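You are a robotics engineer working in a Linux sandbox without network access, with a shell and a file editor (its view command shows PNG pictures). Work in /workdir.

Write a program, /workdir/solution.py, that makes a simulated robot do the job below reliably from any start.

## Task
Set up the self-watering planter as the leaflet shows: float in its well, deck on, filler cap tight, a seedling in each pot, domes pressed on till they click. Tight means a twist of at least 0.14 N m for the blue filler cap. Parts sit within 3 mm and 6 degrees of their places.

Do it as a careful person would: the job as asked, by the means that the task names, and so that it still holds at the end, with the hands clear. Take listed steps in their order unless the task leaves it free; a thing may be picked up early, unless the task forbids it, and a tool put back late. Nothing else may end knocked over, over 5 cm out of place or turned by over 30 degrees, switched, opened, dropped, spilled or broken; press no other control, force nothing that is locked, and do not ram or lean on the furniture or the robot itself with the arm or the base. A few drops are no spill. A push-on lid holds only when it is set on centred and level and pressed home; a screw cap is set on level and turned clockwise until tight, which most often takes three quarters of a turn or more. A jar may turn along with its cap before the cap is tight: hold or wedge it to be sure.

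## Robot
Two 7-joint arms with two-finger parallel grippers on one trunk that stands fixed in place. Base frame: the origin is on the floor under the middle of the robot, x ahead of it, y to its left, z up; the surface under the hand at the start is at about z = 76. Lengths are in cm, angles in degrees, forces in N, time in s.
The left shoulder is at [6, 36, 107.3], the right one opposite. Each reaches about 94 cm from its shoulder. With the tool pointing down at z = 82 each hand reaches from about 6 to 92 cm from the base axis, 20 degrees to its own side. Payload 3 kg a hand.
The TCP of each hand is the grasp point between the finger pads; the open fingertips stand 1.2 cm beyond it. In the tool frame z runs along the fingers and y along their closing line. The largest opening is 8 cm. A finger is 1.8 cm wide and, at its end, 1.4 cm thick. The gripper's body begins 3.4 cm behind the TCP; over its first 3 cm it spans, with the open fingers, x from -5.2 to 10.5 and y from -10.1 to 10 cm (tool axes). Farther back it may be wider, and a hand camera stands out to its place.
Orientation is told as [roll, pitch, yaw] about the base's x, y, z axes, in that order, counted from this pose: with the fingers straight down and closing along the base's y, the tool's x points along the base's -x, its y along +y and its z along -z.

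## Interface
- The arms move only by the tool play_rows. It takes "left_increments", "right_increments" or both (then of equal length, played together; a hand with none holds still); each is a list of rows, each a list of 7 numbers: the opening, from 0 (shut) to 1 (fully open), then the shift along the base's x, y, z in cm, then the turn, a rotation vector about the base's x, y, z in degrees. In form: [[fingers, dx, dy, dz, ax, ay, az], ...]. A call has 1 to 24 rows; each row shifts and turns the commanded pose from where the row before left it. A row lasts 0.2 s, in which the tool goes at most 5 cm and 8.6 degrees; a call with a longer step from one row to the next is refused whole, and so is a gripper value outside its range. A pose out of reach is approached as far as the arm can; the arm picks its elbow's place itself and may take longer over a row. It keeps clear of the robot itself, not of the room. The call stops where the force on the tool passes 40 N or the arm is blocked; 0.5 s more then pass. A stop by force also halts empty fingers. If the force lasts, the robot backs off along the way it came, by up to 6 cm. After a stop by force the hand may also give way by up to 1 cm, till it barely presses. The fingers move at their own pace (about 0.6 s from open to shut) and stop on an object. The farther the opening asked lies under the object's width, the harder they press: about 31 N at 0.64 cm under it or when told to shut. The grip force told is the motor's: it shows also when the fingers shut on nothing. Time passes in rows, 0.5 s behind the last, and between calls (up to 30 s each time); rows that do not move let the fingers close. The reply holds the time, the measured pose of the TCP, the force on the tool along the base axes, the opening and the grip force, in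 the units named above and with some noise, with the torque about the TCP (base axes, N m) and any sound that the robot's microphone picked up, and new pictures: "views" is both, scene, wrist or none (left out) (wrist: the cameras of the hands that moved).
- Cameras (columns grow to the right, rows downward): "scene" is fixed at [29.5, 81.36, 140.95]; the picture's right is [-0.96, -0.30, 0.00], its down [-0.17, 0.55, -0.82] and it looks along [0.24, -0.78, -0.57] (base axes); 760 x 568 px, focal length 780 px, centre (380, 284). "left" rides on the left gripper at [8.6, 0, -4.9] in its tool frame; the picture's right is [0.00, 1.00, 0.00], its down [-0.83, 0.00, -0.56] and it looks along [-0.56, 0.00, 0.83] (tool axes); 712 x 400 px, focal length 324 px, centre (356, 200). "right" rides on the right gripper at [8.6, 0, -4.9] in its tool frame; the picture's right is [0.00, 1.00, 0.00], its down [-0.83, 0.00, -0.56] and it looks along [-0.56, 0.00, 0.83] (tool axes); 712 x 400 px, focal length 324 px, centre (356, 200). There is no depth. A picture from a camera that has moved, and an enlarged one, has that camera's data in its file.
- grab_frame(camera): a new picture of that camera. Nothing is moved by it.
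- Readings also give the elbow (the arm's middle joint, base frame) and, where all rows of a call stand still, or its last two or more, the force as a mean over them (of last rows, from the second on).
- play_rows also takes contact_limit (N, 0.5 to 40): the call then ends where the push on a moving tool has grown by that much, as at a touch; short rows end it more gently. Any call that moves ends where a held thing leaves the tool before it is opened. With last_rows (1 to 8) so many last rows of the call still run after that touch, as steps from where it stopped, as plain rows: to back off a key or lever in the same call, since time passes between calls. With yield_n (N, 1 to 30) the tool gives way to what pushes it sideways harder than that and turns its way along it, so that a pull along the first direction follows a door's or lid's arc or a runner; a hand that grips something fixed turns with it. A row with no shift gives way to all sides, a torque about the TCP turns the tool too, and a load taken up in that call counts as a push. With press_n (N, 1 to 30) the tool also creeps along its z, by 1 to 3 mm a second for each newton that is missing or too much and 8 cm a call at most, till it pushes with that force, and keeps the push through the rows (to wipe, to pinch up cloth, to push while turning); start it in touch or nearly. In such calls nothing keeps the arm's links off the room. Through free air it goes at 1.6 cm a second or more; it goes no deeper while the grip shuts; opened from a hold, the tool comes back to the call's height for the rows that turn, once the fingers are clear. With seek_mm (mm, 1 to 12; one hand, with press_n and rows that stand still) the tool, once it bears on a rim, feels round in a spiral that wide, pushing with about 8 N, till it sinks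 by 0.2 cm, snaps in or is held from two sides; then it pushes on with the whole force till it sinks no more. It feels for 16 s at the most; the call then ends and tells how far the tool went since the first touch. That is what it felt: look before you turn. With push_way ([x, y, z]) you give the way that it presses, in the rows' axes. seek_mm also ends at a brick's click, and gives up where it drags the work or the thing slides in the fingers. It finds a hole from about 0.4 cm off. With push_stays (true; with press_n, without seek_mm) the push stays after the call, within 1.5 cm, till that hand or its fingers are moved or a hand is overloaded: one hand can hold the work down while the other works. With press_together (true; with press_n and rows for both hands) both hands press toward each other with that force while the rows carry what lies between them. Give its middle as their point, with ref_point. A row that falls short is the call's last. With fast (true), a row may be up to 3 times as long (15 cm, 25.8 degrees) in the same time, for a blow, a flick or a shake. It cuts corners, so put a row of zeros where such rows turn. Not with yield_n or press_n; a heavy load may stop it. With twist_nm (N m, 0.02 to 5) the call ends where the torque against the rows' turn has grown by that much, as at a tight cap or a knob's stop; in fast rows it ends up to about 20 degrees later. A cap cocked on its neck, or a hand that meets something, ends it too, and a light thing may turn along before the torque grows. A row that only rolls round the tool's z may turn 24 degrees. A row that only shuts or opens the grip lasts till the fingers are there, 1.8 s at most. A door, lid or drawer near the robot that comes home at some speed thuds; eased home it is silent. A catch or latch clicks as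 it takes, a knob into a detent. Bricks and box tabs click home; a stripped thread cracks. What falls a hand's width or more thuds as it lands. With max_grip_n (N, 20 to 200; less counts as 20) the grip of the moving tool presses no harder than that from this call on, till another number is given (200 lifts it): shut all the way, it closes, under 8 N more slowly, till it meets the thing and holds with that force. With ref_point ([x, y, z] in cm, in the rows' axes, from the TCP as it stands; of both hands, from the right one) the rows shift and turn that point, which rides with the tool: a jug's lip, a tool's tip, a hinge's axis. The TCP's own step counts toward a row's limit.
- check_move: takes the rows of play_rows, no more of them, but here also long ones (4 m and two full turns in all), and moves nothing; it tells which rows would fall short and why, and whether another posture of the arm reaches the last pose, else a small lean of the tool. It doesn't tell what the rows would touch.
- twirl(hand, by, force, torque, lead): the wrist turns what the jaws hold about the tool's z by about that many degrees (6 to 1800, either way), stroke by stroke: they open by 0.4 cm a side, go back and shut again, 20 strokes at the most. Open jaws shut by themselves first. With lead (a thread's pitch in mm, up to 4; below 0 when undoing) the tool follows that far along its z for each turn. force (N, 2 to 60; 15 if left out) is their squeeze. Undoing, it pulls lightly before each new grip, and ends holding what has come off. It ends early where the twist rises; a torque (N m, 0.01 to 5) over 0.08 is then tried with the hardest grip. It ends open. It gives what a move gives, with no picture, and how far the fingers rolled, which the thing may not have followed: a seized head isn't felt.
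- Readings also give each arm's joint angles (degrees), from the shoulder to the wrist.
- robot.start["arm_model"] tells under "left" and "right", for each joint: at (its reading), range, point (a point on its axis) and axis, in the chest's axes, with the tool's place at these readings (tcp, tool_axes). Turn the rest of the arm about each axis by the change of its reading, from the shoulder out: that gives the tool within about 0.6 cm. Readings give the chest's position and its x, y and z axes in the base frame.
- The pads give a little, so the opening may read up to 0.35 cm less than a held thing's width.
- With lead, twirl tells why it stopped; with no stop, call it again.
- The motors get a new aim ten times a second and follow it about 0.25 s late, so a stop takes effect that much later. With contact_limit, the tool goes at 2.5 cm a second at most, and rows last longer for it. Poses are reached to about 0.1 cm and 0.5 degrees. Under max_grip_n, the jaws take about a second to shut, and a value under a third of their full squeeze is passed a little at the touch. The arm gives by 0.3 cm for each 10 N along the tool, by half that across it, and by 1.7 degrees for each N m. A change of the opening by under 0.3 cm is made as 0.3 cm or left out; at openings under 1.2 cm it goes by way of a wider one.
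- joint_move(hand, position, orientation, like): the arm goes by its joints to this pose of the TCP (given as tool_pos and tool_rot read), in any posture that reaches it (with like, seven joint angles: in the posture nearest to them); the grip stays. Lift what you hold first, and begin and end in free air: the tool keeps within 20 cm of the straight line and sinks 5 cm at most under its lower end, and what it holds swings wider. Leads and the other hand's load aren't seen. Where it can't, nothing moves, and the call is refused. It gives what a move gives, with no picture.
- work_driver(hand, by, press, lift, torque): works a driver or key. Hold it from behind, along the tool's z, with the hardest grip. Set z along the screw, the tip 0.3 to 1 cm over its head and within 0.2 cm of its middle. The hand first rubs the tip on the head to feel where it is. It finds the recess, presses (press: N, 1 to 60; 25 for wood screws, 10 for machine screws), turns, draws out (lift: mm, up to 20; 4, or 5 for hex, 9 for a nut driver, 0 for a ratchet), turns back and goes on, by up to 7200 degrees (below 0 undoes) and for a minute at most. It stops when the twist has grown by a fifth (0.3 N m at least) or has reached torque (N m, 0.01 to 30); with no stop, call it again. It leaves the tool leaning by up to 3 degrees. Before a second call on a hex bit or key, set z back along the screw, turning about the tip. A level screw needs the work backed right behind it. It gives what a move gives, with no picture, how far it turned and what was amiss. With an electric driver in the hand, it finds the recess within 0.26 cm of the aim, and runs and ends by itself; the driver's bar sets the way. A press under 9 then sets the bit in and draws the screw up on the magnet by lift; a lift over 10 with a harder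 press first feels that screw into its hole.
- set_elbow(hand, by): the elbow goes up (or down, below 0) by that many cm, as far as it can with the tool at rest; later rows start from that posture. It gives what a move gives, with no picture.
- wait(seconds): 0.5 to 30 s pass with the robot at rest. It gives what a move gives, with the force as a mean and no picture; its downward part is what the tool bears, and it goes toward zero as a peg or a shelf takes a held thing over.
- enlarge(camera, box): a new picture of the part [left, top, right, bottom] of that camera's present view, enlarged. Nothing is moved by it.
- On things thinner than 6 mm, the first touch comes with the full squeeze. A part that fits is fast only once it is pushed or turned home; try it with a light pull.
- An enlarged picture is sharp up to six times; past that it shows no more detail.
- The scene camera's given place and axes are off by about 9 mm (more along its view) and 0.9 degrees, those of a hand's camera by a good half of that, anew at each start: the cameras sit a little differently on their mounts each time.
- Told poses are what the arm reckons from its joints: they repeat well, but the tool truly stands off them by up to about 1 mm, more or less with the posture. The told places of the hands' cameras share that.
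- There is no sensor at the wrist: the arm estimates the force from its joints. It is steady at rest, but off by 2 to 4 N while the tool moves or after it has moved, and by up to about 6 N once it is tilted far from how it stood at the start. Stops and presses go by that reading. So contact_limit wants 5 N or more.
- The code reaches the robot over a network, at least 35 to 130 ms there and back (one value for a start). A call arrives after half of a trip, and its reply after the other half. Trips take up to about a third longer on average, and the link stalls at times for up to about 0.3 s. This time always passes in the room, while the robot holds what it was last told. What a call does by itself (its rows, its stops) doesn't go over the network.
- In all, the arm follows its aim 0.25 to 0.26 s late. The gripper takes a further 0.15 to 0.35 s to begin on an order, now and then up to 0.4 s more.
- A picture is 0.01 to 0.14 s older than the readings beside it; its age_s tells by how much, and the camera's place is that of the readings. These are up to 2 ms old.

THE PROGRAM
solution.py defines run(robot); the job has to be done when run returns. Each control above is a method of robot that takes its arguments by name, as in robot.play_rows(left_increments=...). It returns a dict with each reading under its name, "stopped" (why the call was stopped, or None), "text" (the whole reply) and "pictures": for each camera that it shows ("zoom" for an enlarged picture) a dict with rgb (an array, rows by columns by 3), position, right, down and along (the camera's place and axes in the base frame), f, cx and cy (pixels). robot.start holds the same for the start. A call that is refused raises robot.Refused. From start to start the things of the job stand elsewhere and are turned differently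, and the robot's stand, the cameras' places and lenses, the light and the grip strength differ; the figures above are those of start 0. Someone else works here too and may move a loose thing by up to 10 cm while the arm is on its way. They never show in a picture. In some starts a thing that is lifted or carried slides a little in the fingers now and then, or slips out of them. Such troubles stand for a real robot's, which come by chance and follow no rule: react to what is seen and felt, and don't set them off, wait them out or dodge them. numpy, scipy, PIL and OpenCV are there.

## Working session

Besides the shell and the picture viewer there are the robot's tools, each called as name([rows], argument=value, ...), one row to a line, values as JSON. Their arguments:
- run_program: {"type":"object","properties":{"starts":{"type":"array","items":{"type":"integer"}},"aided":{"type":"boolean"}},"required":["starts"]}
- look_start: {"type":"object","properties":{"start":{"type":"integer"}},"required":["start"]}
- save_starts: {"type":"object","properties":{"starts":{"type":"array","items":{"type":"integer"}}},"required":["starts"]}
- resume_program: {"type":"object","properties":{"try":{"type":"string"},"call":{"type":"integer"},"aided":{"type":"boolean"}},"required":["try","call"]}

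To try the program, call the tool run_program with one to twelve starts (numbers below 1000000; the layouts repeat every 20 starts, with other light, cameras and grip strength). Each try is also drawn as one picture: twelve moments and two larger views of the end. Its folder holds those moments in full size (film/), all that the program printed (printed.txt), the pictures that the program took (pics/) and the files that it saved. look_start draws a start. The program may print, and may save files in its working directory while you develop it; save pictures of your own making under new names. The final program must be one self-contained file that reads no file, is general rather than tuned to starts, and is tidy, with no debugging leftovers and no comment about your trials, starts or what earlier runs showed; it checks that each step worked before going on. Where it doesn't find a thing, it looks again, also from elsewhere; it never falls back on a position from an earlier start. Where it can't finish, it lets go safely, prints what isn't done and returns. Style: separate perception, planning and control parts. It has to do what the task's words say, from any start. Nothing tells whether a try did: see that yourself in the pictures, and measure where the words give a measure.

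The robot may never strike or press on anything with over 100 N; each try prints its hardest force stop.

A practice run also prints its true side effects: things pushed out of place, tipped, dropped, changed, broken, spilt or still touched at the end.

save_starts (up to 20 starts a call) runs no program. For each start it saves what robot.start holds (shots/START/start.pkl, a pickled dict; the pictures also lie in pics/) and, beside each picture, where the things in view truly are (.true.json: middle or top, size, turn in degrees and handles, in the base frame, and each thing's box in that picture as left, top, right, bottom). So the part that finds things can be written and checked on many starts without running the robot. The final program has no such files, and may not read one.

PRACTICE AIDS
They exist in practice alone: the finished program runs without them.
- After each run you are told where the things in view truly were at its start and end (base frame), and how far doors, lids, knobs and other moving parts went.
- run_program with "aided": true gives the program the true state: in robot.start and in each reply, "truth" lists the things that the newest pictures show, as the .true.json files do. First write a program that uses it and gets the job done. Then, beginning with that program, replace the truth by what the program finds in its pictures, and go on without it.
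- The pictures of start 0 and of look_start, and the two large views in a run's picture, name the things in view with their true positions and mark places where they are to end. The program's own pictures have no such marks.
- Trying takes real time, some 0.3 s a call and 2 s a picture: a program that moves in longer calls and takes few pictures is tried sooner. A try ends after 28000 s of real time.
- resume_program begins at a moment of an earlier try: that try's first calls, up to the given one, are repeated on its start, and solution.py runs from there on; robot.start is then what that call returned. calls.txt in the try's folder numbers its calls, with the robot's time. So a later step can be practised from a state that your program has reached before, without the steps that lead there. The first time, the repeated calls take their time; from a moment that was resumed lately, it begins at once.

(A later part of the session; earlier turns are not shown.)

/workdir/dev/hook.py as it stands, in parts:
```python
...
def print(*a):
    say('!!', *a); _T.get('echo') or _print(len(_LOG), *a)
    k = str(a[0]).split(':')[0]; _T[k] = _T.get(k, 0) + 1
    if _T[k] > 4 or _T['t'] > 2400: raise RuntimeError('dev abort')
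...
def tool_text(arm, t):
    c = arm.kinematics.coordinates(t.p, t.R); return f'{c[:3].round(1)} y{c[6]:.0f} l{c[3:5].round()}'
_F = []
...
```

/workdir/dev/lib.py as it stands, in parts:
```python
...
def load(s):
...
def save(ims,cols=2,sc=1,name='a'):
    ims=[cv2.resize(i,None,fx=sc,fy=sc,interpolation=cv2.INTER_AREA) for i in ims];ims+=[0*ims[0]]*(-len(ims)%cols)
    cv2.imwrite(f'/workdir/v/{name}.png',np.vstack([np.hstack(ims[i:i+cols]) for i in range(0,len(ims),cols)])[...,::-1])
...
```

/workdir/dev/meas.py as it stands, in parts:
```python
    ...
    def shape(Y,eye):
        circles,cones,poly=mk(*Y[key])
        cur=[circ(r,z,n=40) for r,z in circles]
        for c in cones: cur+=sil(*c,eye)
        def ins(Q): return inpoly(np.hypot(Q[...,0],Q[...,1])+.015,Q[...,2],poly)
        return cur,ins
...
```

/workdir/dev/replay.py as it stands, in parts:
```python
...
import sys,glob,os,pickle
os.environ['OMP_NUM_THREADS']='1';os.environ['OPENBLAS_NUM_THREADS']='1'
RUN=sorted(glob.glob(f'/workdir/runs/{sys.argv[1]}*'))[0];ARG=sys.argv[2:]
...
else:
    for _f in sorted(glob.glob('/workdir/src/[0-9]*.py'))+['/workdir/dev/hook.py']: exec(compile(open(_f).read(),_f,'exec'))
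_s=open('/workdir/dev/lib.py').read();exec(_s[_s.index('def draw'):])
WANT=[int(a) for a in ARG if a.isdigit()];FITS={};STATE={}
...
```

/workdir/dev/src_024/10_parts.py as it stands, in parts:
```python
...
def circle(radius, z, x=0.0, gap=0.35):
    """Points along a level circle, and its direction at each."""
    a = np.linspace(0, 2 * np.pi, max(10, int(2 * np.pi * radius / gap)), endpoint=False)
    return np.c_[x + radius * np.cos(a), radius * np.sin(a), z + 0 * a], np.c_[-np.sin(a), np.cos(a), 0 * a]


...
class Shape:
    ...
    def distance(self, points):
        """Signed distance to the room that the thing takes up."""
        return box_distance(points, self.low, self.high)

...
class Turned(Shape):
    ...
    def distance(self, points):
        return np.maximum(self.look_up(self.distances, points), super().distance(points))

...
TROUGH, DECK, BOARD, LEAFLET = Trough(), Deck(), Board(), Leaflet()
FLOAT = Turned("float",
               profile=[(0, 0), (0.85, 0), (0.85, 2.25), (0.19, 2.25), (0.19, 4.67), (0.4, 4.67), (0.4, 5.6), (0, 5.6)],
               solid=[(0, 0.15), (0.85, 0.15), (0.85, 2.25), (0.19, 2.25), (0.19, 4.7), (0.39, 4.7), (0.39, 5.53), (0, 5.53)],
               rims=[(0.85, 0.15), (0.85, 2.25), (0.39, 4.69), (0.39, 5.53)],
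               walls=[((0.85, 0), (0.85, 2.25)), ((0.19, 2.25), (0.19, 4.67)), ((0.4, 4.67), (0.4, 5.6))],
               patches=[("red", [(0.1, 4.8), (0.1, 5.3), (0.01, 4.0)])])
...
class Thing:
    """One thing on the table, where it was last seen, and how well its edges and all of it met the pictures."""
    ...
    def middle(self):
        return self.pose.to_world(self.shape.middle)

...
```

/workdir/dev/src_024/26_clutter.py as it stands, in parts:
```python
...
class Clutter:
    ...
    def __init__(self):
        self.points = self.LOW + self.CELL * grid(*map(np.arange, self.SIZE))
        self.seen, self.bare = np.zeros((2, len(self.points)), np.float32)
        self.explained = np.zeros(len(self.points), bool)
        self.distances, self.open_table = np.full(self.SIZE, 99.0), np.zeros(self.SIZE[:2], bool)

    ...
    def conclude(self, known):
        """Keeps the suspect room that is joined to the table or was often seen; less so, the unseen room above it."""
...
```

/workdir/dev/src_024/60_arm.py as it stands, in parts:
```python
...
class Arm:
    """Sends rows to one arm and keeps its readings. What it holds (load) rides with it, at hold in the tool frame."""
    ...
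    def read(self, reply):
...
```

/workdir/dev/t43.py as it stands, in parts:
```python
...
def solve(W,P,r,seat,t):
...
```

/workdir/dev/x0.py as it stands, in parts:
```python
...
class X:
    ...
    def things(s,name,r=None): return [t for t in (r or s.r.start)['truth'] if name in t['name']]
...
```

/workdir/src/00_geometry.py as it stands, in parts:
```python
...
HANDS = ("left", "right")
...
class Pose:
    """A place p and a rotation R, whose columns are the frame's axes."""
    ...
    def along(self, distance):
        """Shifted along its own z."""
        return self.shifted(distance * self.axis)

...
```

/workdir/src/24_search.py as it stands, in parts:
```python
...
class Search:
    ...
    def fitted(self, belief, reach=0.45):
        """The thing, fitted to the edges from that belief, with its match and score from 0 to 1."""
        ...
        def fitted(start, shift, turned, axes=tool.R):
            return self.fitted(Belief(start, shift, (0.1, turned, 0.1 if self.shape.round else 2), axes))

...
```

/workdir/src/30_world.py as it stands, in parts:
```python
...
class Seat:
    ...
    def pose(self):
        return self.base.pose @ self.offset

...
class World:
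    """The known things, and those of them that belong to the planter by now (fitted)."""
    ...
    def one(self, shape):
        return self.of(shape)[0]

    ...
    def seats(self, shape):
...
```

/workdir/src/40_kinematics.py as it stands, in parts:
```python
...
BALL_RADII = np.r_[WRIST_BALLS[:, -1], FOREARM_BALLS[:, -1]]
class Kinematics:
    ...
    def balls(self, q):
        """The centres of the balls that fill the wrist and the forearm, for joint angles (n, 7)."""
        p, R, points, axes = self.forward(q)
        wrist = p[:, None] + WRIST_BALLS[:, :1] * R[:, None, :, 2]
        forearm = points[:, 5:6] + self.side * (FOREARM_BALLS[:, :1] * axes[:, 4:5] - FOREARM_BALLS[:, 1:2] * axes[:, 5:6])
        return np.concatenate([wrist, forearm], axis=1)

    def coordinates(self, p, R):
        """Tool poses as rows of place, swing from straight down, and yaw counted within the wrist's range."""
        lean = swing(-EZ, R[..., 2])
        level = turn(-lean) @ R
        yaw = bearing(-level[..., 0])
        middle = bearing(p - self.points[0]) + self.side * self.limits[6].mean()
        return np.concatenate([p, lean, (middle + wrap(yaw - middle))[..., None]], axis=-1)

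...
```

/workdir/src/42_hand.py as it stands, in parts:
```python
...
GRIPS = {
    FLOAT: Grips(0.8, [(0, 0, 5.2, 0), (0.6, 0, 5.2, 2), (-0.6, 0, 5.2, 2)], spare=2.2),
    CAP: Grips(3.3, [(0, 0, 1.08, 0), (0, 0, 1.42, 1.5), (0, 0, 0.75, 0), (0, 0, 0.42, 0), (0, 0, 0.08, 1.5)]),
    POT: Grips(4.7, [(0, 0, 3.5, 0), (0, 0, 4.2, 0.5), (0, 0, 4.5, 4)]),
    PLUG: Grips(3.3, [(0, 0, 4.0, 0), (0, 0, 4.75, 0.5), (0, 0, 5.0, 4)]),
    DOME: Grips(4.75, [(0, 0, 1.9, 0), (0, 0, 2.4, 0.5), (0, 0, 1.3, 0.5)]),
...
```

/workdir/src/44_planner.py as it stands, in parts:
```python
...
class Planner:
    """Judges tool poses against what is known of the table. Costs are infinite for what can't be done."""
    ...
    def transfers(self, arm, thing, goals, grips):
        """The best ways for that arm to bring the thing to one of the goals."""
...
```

```bash
cd /workdir && cat > dev/t46.py <<'EOF'
"dump the world at a call: t46.py RUN call"
import sys
RUN0,N=sys.argv[1],int(sys.argv[2])
src=open('/workdir/dev/replay.py').read()
a,b=src.split("_T['echo']=True")
sys.argv=['x',RUN0,'quiet',str(N)]+sys.argv[3:]
exec(a);_p=print
exec("_T['echo']=True"+b)
j=STATE['job'];w=j.world;names={id(v):k for k,v in globals().items() if k.isupper()}
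pickle.dump(dict(things=[(names[id(t.shape)],t.pose.p,t.pose.R,t in w.fitted) for t in w.things],level=w.level,seen=w.clutter.seen,bare=w.clutter.bare,explained=w.clutter.explained,
  start=pickle.load(open(RUN+'/log.pkl','rb'))[0],arms=[(a.pose.p,a.pose.R,a.opening) for a in j.mover.arms]),open(f'/workdir/dev/wd_{RUN0}_{N}.pkl','wb'))
print(len(_LOG),[(t.name,t.middle.round(1)) for t in w.things])
EOF
cat > dev/wd.py <<'EOF'
import sys,glob,os,pickle,time
os.environ['OMP_NUM_THREADS']='1';os.environ['OPENBLAS_NUM_THREADS']='1'
for _f in sorted(glob.glob('/workdir/src/[0-9]*.py')): exec(compile(open(_f).read(),_f,'exec'))
_s=open('/workdir/dev/lib.py').read();exec(_s[_s.index('def draw'):])
np.set_printoptions(precision=2,suppress=True,linewidth=200)
def wload(f):
    d=pickle.load(open(f,'rb'));w=World();w.level=d['level']
    for n,p,R,fit in d['things']:
        t=Thing(globals()[n],Pose(p,R));w.things.append(t)
        if fit: w.fitted.append(t)
    w.fitted.sort(key=lambda t:t.shape is not TROUGH)
    c=w.clutter;c.seen,c.bare,c.explained=d['seen'],d['bare'],d['explained'];c.conclude([])
    class R: start=d['start']
    arms=[Arm(R,h) for h in HANDS]
    for a,(p,Rm,o) in zip(arms,d['arms']): a.pose=Pose(p,Rm);a.opening=a.order=o
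    return w,Planner(w,arms),arms
def tt(arm,t):
    c=arm.kinematics.coordinates(t.p,t.R); return f'{c[:3].round(1)} y{c[6]:.0f} l{c[3:5].round()}'
EOF
python dev/t46.py 025_start1 102 && python - <<'EOF'
exec(open('/workdir/dev/wd.py').read())
w,P,arms=wload('dev/wd_025_start1_102.pkl');c=w.clutter
f=w.one(FLOAT)
pl=sorted([p for a in arms for p in P.transfers(a,f,[w.seats(FLOAT)[0].pose],GRIPS[FLOAT])],key=lambda p:p.cost)
for p in pl[:8]: print(p.arm.hand,round(p.cost,1),tt(p.arm,f.pose@p.grip))
a=arms[1];tool=(f.pose@pl[0].grip).along(-9);q=a.kinematics.solve(tool.p[None],tool.R[None])[0];b=a.kinematics.balls(q)[0]
print(np.c_[b,c.distance(b)-BALL_RADII])
S=c.SIZE;seen,bare=c.seen.reshape(S),c.bare.reshape(S);ims=[]
for y in (-24,-21,-18,-15):
    j=int(round((y-c.LOW[1])/c.CELL));im=np.zeros((S[2],S[0],3),np.uint8)
    im[...,0]=(c.distances[:,j]<=0).T*255;im[...,1]=np.clip(bare[:,j].T*40,0,255);im[...,2]=np.clip(seen[:,j].T*25,0,255)
    im=cv2.resize(im[::-1],None,fx=10,fy=10,interpolation=0)
    for (x,yy,z),r in zip(b,BALL_RADII): cv2.circle(im,(int((x-c.LOW[0])/c.CELL*10+5),int(im.shape[0]-5-(z-c.LOW[2])/c.CELL*10)),int(r/c.CELL*10),(255,255,255))
    ims.append(im)
save(ims,2,1)
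EOF
python - <<'EOF'
import pickle
st,L=pickle.load(open('/workdir/runs/025_start1/log.pkl','rb'))
print([q for q in st['truth'] if 'soda' in q['name']]);print([q for q in L[99][2]['truth'] if 'soda' in q['name']])
EOF
```

```text
102 [('work board', array([ 56.7, -10. ,  76.5])), ('deck', array([ 62.3, -10. ,  79.4])), ('trough', array([ 51.3, -10. ,  80. ])), ('leaflet', array([76.5, 10.6, 89.9])), ('pot', array([63.7, 16.2, 79. ])), ('pot', array([47.6, 16.7, 79.1])), ('pot', array([56. , 19.7, 79.1])), ('seedling', array([49.3,  9.1, 80.3])), ('seedling', array([54.7,  9.3, 80.3])), ('seedling', array([63.8,  9. , 80.3])), ('filler cap', array([ 53.5, -36.4,  77.9])), ('float', array([ 72.1, -14.1,  78.8])), ('dome', array([ 70.3, -33.4,  78.3])), ('dome', array([ 60.3, -35.4,  79.4])), ('dome', array([ 44.8, -29.5,  79. ]))]
right 11.3 [ 72.1 -14.2  81.5] y75 l[19. -5.]
right 11.6 [ 71.9 -14.8  81.5] y75 l[19. -5.]
right 12.1 [ 71.5 -14.4  81.5] y30 l[ 10. -17.]
right 12.4 [ 72.  -14.1  81.5] y30 l[ 10. -17.]
right 12.9 [ 72.  -14.2  81.5] y75 l[29. -8.]
right 13.0 [ 72.  -14.2  81.5] y60 l[ 17. -10.]
right 13.1 [ 71.4 -14.3  81.5] y15 l[  5. -19.]
right 14.3 [ 72.2 -13.6  81.5] y75 l[29. -8.]
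[[ 70.2  -21.11 101.24   6.72]
 [ 69.84 -22.43 105.     6.54]
 [ 69.49 -23.76 108.76   5.95]
 [ 69.05 -25.41 113.46   4.78]
 [ 60.68 -24.77 108.32  13.04]
 [ 60.59 -17.22 110.97  16.7 ]
 [ 55.95 -17.12 116.57  21.49]
 [ 52.   -19.6  120.48  22.63]
 [ 48.08 -24.43 123.56  24.85]
 [ 43.51 -30.47 127.02  28.43]
 [ 38.89 -32.26 131.96  29.99]]
[{'name': 'soda stand head', 'centre': [83.0, -18.0, 114.5], 'handles': [[77.1, -18.0, 114.7]], 'moves': 'slides', 'axis': [0.0, 0.0, -1.0], 'now': 0.0, 'shut_open': [0.0, 15.0]}, {'name': 'soda bottle', 'centre': [82.0, -31.0, 85.7], 'size': [8.0, 7.8, 19.5], 'yaw': 90.0, 'tilt': 0, 'foot_top_z': [76.0, 95.5]}]
[{'name': 'soda bottle', 'centre': [82.0, -31.0, 85.7], 'size': [8.0, 7.8, 19.5], 'yaw': 90.0, 'tilt': 0, 'foot_top_z': [76.0, 95.5]}, {'name': 'soda siphon stand', 'centre': [86.3, -18.0, 98.0], 'size': [13.0, 20.5, 44.0], 'yaw': -90.0, 'tilt': 0, 'foot_top_z': [76.0, 120.0]}]
```

View /workdir/v/a.png

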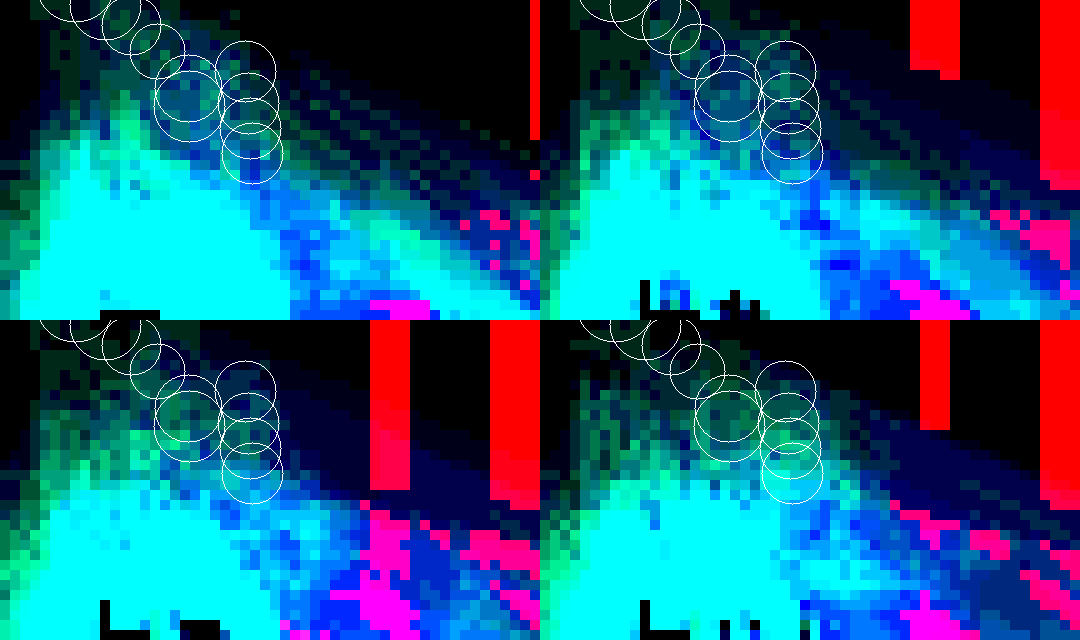

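```bash
cd /workdir && wc -l src/*.py && cat src/26_clutter.py src/30_world.py
```

```text
   154 src/00_geometry.py
   318 src/10_parts.py
   220 src/20_views.py
    83 src/22_fit.py
   213 src/24_search.py
    58 src/26_clutter.py
   204 src/30_world.py
    86 src/40_kinematics.py
    73 src/42_hand.py
   272 src/44_planner.py
   138 src/60_arm.py
   152 src/62_mover.py
   158 src/64_handler.py
   172 src/70_job.py
  2301 total
# ======================================================================================================
# Perception: things that are no part of the job
# ======================================================================================================

class Clutter:
    """The room that other things may take up: what the pictures don't show to be in front of a known surface."""

    CELL, LOW, SIZE = 1.5, np.array([33.0, -78.0, TABLE_Z + 1.0]), np.array([54, 105, 32])

    def __init__(self):
        self.points = self.LOW + self.CELL * grid(*map(np.arange, self.SIZE))
        self.seen, self.bare = np.zeros((2, len(self.points)), np.float32)
        self.explained = np.zeros(len(self.points), bool)
        self.distances, self.open_table = np.full(self.SIZE, 99.0), np.zeros(self.SIZE[:2], bool)

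    def add(self, view, known):
        large = [thing for thing in known if not thing.shape.round]
        backdrop = np.maximum.reduce([view.colour(name, 1) for name in ("pale", "green")]) * ~view.clear_of(large, 1)
        bare = cv2.erode(np.uint8(backdrop + view.colour("wood", 1) > 0.4), np.ones((5, 5), np.uint8))
        row, column, inside = (a[0] for a in view.cells(self.points, np.zeros((1, 3)), 1))
        inside &= view.clear_of(view.fingers + [thing for thing in known if thing.shape.round], 1)[row, column]
        for thing in large:
            behind = inside & ~view.clear_of([thing], 1)[row, column]
            inside[behind] = ~thing.hides(self.points[behind], view.eye.p)
        self.seen += inside
        self.bare += inside * bare[row, column]

    def conclude(self, known):
        """Keeps the suspect room that is joined to the table or was often seen; less so, the unseen room above it."""
        for thing in known:
            points = self.points if thing.shape is LEAFLET else self.points * [1, 1, 0] + thing.middle * EZ
            self.explained |= thing.distance(points) < (0.5 if thing.shape is BOARD else 2.2)
        seen, bare, explained = (a.reshape(self.SIZE) for a in (self.seen, self.bare, self.explained))
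        unrefuted = bare < 0.05 * seen + 0.1
        labels = ndimage.label(unrefuted & (seen > 4) & ~explained, np.ones((3, 3, 3)))[0]
        often = np.flatnonzero(np.bincount(labels[seen > 8]) > 3)
        taken = np.isin(labels, [*labels[..., 0].flat, *often]) & (labels > 0)
        above = np.logical_or.accumulate(ndimage.binary_opening(taken, np.ones((2, 2, 1))), axis=2)
        unseen = ndimage.binary_opening(unrefuted & (seen <= 4), np.ones((3, 3, 3))) & above
        self.open_table = (bare[..., 0] > 0.6 * seen[..., 0]) & (seen[..., 0] > 1)
        self.distances = np.minimum(self.distances_to(taken), self.distances_to(unseen) + 1.5)

    def distances_to(self, room):
        if not room.any():
            return np.full(self.SIZE, 99.0)
        return self.CELL * (ndimage.distance_transform_edt(~room) - ndimage.distance_transform_edt(room) + room)

    def cells(self, points):
        return tuple(np.moveaxis(np.rint((points - self.LOW) / self.CELL).astype(int).clip(0, self.SIZE - 1), -1, 0))

    def distance(self, points):
        return np.maximum(self.distances[self.cells(points)], self.LOW[0] - points[..., 0])

    def is_open(self, points):
        """Whether the table was seen to be bare at those points."""
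        return self.open_table[self.cells(points)[:2]] & (points[..., 0] > self.LOW[0])


# ======================================================================================================
# Perception: what is known of the table, kept up to date from new pictures
# ======================================================================================================

COUNTS = {FLOAT: 1, CAP: 1, POT: 3, PLUG: 3, DOME: 3}
STAND = Shape("deck's stand", (-9, -3.1, -1.2), (9, 3.1, 0))


class Seat:
    """Where a part belongs on another (its base), how far above that the two first meet, and how far it then goes in."""

    def __init__(self, shape, base, offset, entry, travel=0.0):
        self.shape, self.base, self.offset, self.entry, self.travel = shape, base, offset, entry, travel

    @property
    def pose(self):
        return self.base.pose @ self.offset

    @property
    def up(self):
        return self.base.pose.axis

    def depth(self, thing):
        return -self.pose.to_local(thing.pose.p)[2]

    def holds(self, thing, within=0.3, tilt=5.0):
        """Whether the thing sits here."""
        pose = self.pose.along(-np.clip(self.depth(thing), 0, self.travel))
        angle = angle_between(pose.axis, thing.pose.axis) if self.shape.round else pose.off(thing.pose)[1]
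        return thing.shape is self.shape and norm(thing.middle - pose.to_world(self.shape.middle)) < within and angle < tilt


class World:
    """The known things, and those of them that belong to the planter by now (fitted)."""

    def __init__(self):
        self.things, self.fitted, self.level = [], [], None
        self.clutter = Clutter()

    def of(self, *shapes):
        return [thing for thing in self.things if thing.shape in shapes]

    def one(self, shape):
        return self.of(shape)[0]

    def loose(self, *shapes):
        return [thing for thing in self.of(*shapes) if thing not in self.fitted]

    def others(self, *things):
        return [other for other in self.things if other not in things and other.shape is not BOARD]

    def missing(self):
        return [shape for shape, count in COUNTS.items() if len(self.of(shape)) < count]

    def ground(self, without=None):
        bearers = self.of(BOARD, STAND, TROUGH, DECK) + [thing for thing in self.fitted if thing.shape.round]
        return Ground([thing for thing in bearers if thing is not without])

    def stands_firm(self, trough):
        """Whether the trough is level, and borne wherever something will be pressed onto it."""
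        under = Ground(self.of(BOARD)).under(trough.pose.to_world(rectangle(12.5, 1.6, 0)[0]))
        return trough.pose.tilt < 2 and np.ptp(under) < 0.3

    def is_on_planter(self, thing):
        return np.all(abs(self.one(TROUGH).pose.to_local(thing.middle)[:2]) < TROUGH.HALF)

    def seats(self, shape):
        trough, deck = self.one(TROUGH), self.one(DECK)
        pots = [pot for pot in self.of(POT) if pot in self.fitted]
        pots.sort(key=lambda pot: deck.pose.to_local(pot.pose.p)[0])
        places = {FLOAT: [(trough, TROUGH.WELL_X, 0.8, 2.6)],
                  DECK: [(trough, 0, 5.3, 1.1)],
                  CAP: [(deck, DECK.NECK_X, 1.55, 0.57, 0.6)],
                  POT: [(deck, x, -2.5, 3.0) for x in DECK.HOLES_X],
                  PLUG: [(pot, 0, 0.4, 3.6) for pot in pots],
                  DOME: [(pot, 0, 4.1, 2.9, 0.1) for pot in pots]}
        return [Seat(shape, base, Pose([x, 0, z]), *lengths) for base, x, z, *lengths in places[shape]]

    def search(self, thing, views):
        return Search(thing.shape, views, self.ground(thing), self.others(thing))

    def shift(self, thing, pose):
        """Gives the thing a new pose; the whole planter goes along with a part of it."""
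        before = thing.pose
        thing.move_to(pose)
        if thing in self.fitted:
            motion = (thing.pose @ before.inverse()).rigid()
            for other in self.fitted:
                if other is not thing:
                    other.pose = motion @ other.pose

    def find_large(self, board, views, close_views):
        """Finds deck, trough and leaflet around the board, and calibrates the cameras on the first two."""
        clear, stand = clearest_views(views, board.middle, [], 6), Ground([board])
        stand.heights -= STAND.low[2]
        deck = Search(DECK, clear, stand).long_thing(board.middle, 24)
        calibrate([deck], views + close_views, [])
        trough = Search(TROUGH, clear, Ground([board])).long_thing(board.middle, 24, (0.3, 4))
        if min(deck.score, trough.score) < 0.3 or calibrate([deck, trough], views + close_views, [deck, trough]) < 0.6:
            raise Trouble("the trough and the deck don't show clearly")
        board = Search(BOARD, views, Ground(), [deck, trough]).long_thing(board.middle, 2)
        leaflet = Search(LEAFLET, views[::2], Ground(), [deck, trough]).long_thing(board.middle, 36)
        self.things, self.fitted = [board, deck, trough] + [leaflet] * (leaflet.score > 0.25), [trough]
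        self.level = trough.pose.p[2]

    def find_parts(self, shape, views, centre, half):
        """Adds the missing parts of that kind that show around the centre; returns the places of doubtful ones."""
        def distinct(things):
            kept = []
            for thing in sorted(things, key=lambda thing: -thing.score):
                if all(norm(thing.middle - other.middle) > 1.4 * shape.radius for other in kept + self.of(shape)):
                    kept.append(thing)
            return kept

        wanted, others, ground, found = COUNTS[shape] - len(self.of(shape)), self.others(), self.ground(), []
        for spot in Search(shape, views, ground, others).spots(centre[:2] - half, centre[:2] + half, wanted + 4):
            clear = clearest_views(views, spot, others, 5)
            if clear and sum(thing.score > 0.65 for thing in distinct(found)) < wanted:
                found.append(Search(shape, clear, ground, others).round_thing(spot))
        found = distinct(found)
        self.things += [thing for thing in found[:wanted] if thing.score > LIKELY]
        return [thing.middle for thing in found if 0.25 < thing.score <= LIKELY]

    def find_again(self, thing, views):
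        """Finds the planter, or the loose deck, within a hand's width of where it was. A fallen deck may lean."""
        if thing in self.fitted:
            thing, shape, rests = self.one(TROUGH), Assembly(self.fitted), [(Ground(self.of(BOARD)), 0)]
        else:
            shape, ground = DECK, self.ground(thing)
            rests = [(Ground(height=thing.pose.p[2]), 0), *((ground, roll) for roll in sorted(span(80, 20), key=abs))]
        found = Thing(shape, thing.pose)
        for ground, roll in rests:
            if roll == 0 or found.certainty < 0.6:
                search = Search(shape, views, ground, self.loose(*COUNTS))
                other = search.long_thing(thing.middle, 14, (0.3, 4) if roll == 0 else (10,), roll)
                found = max(found, other, key=lambda found: found.score)
        if found.certainty < LIKELY:
            raise Lost(thing, f"the {thing.name} is not to be found")
        self.shift(thing, found.pose)
        if thing in self.fitted and abs(thing.pose.p[2] - self.level) > 0.3:
            self.level = thing.pose.p[2]

    def refit(self, thing, views):
        """Brings the place of a thing up to date."""
        search, standing = self.search(thing, views), thing.pose.tilt < 1.5 or thing in self.fitted
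        found = search.near(thing.pose, 0.03 if standing else 5, height=0.08 if standing else 0.2)
        if thing in self.loose(*COUNTS) and found.match < (0.68 if standing else 0.6):
            other = search.round_thing(thing.middle)
            if other.match > found.match + 0.08 and other.score > found.score:
                found = other
        if found.certainty < LIKELY or angle_between(found.pose.axis, thing.pose.axis) > 25:
            raise Lost(thing, f"the {thing.name} is no longer as it was seen")
        self.shift(thing, found.pose)

    def refit_planter(self, views):
        """Brings the planter's place up to date. It slides about, but keeps its height and its tilt."""
        trough = self.one(TROUGH)
        search = Search(Assembly(self.fitted), views, None, self.others(*self.fitted))
        found = search.near(trough.pose.at_height(self.level), 0.03, height=0.02)
        if found.match < 0.45:
            raise Lost(trough, "the planter is no longer where it was seen")
        self.shift(trough, found.pose)

    def refit_base(self, base, view):
        """Corrects the planter's place from a close picture of that part of it."""
        found = self.search(base, [view]).fitted(Belief(base.pose, (0.1, 0.1, 0.01), (0.03, 0.03, 0.05)), 0.2)
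        if found.match > 0.4:
            self.shift(base, found.pose)

    def seen_in(self, seat, thing, views):
        """Whether the pictures show the thing in that seat; if so, it belongs to the planter from now on."""
        def best(shift, tilt, reach):
            starts = [seat.pose.along(-depth) for depth in np.arange(0, seat.travel + 0.1, 0.3)]
            return max((search.fitted(Belief(start, shift, tilt), reach) for start in starts), key=lambda found: found.match)

        search = self.search(thing, views)
        seated, free = best(0.05, 0.3, 0.2), best(0.5, 5, 0.6)
        least = 0.35 if thing.shape in (FLOAT, PLUG) else LIKELY
        if seated.certainty < least or free.match > seated.match + 0.12 and not seat.holds(free):
            return False
        self.admit(thing, seat, seat.depth(seated))
        return True

    def admit(self, thing, seat, depth):
        thing.pose = seat.pose.along(-np.clip(depth, 0, seat.travel))
        self.things += [thing] * (thing not in self.things)
        self.fitted += [thing] * (thing not in self.fitted)

    def find_seated(self, shape, views):
        """Looks whether a missing part sits in one of its seats."""
        for seat in self.seats(shape):
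            if seat.base in self.fitted and shape in self.missing() and not any(map(seat.holds, self.of(shape))):
                self.seen_in(seat, Thing(shape, seat.pose), views)

    def gone(self, view, *but):
        """The loose parts that the picture should show plainly, but doesn't."""
        gone = []
        for thing in self.loose(*COUNTS):
            if thing not in but and view.scale(thing.middle) > 9 and view.shows(thing.skin, self.others(thing)).mean() > 0.9:
                if self.search(thing, [view]).near(thing.pose, 2, 0.6).certainty < 0.35:
                    gone.append(thing)
        return gone
```

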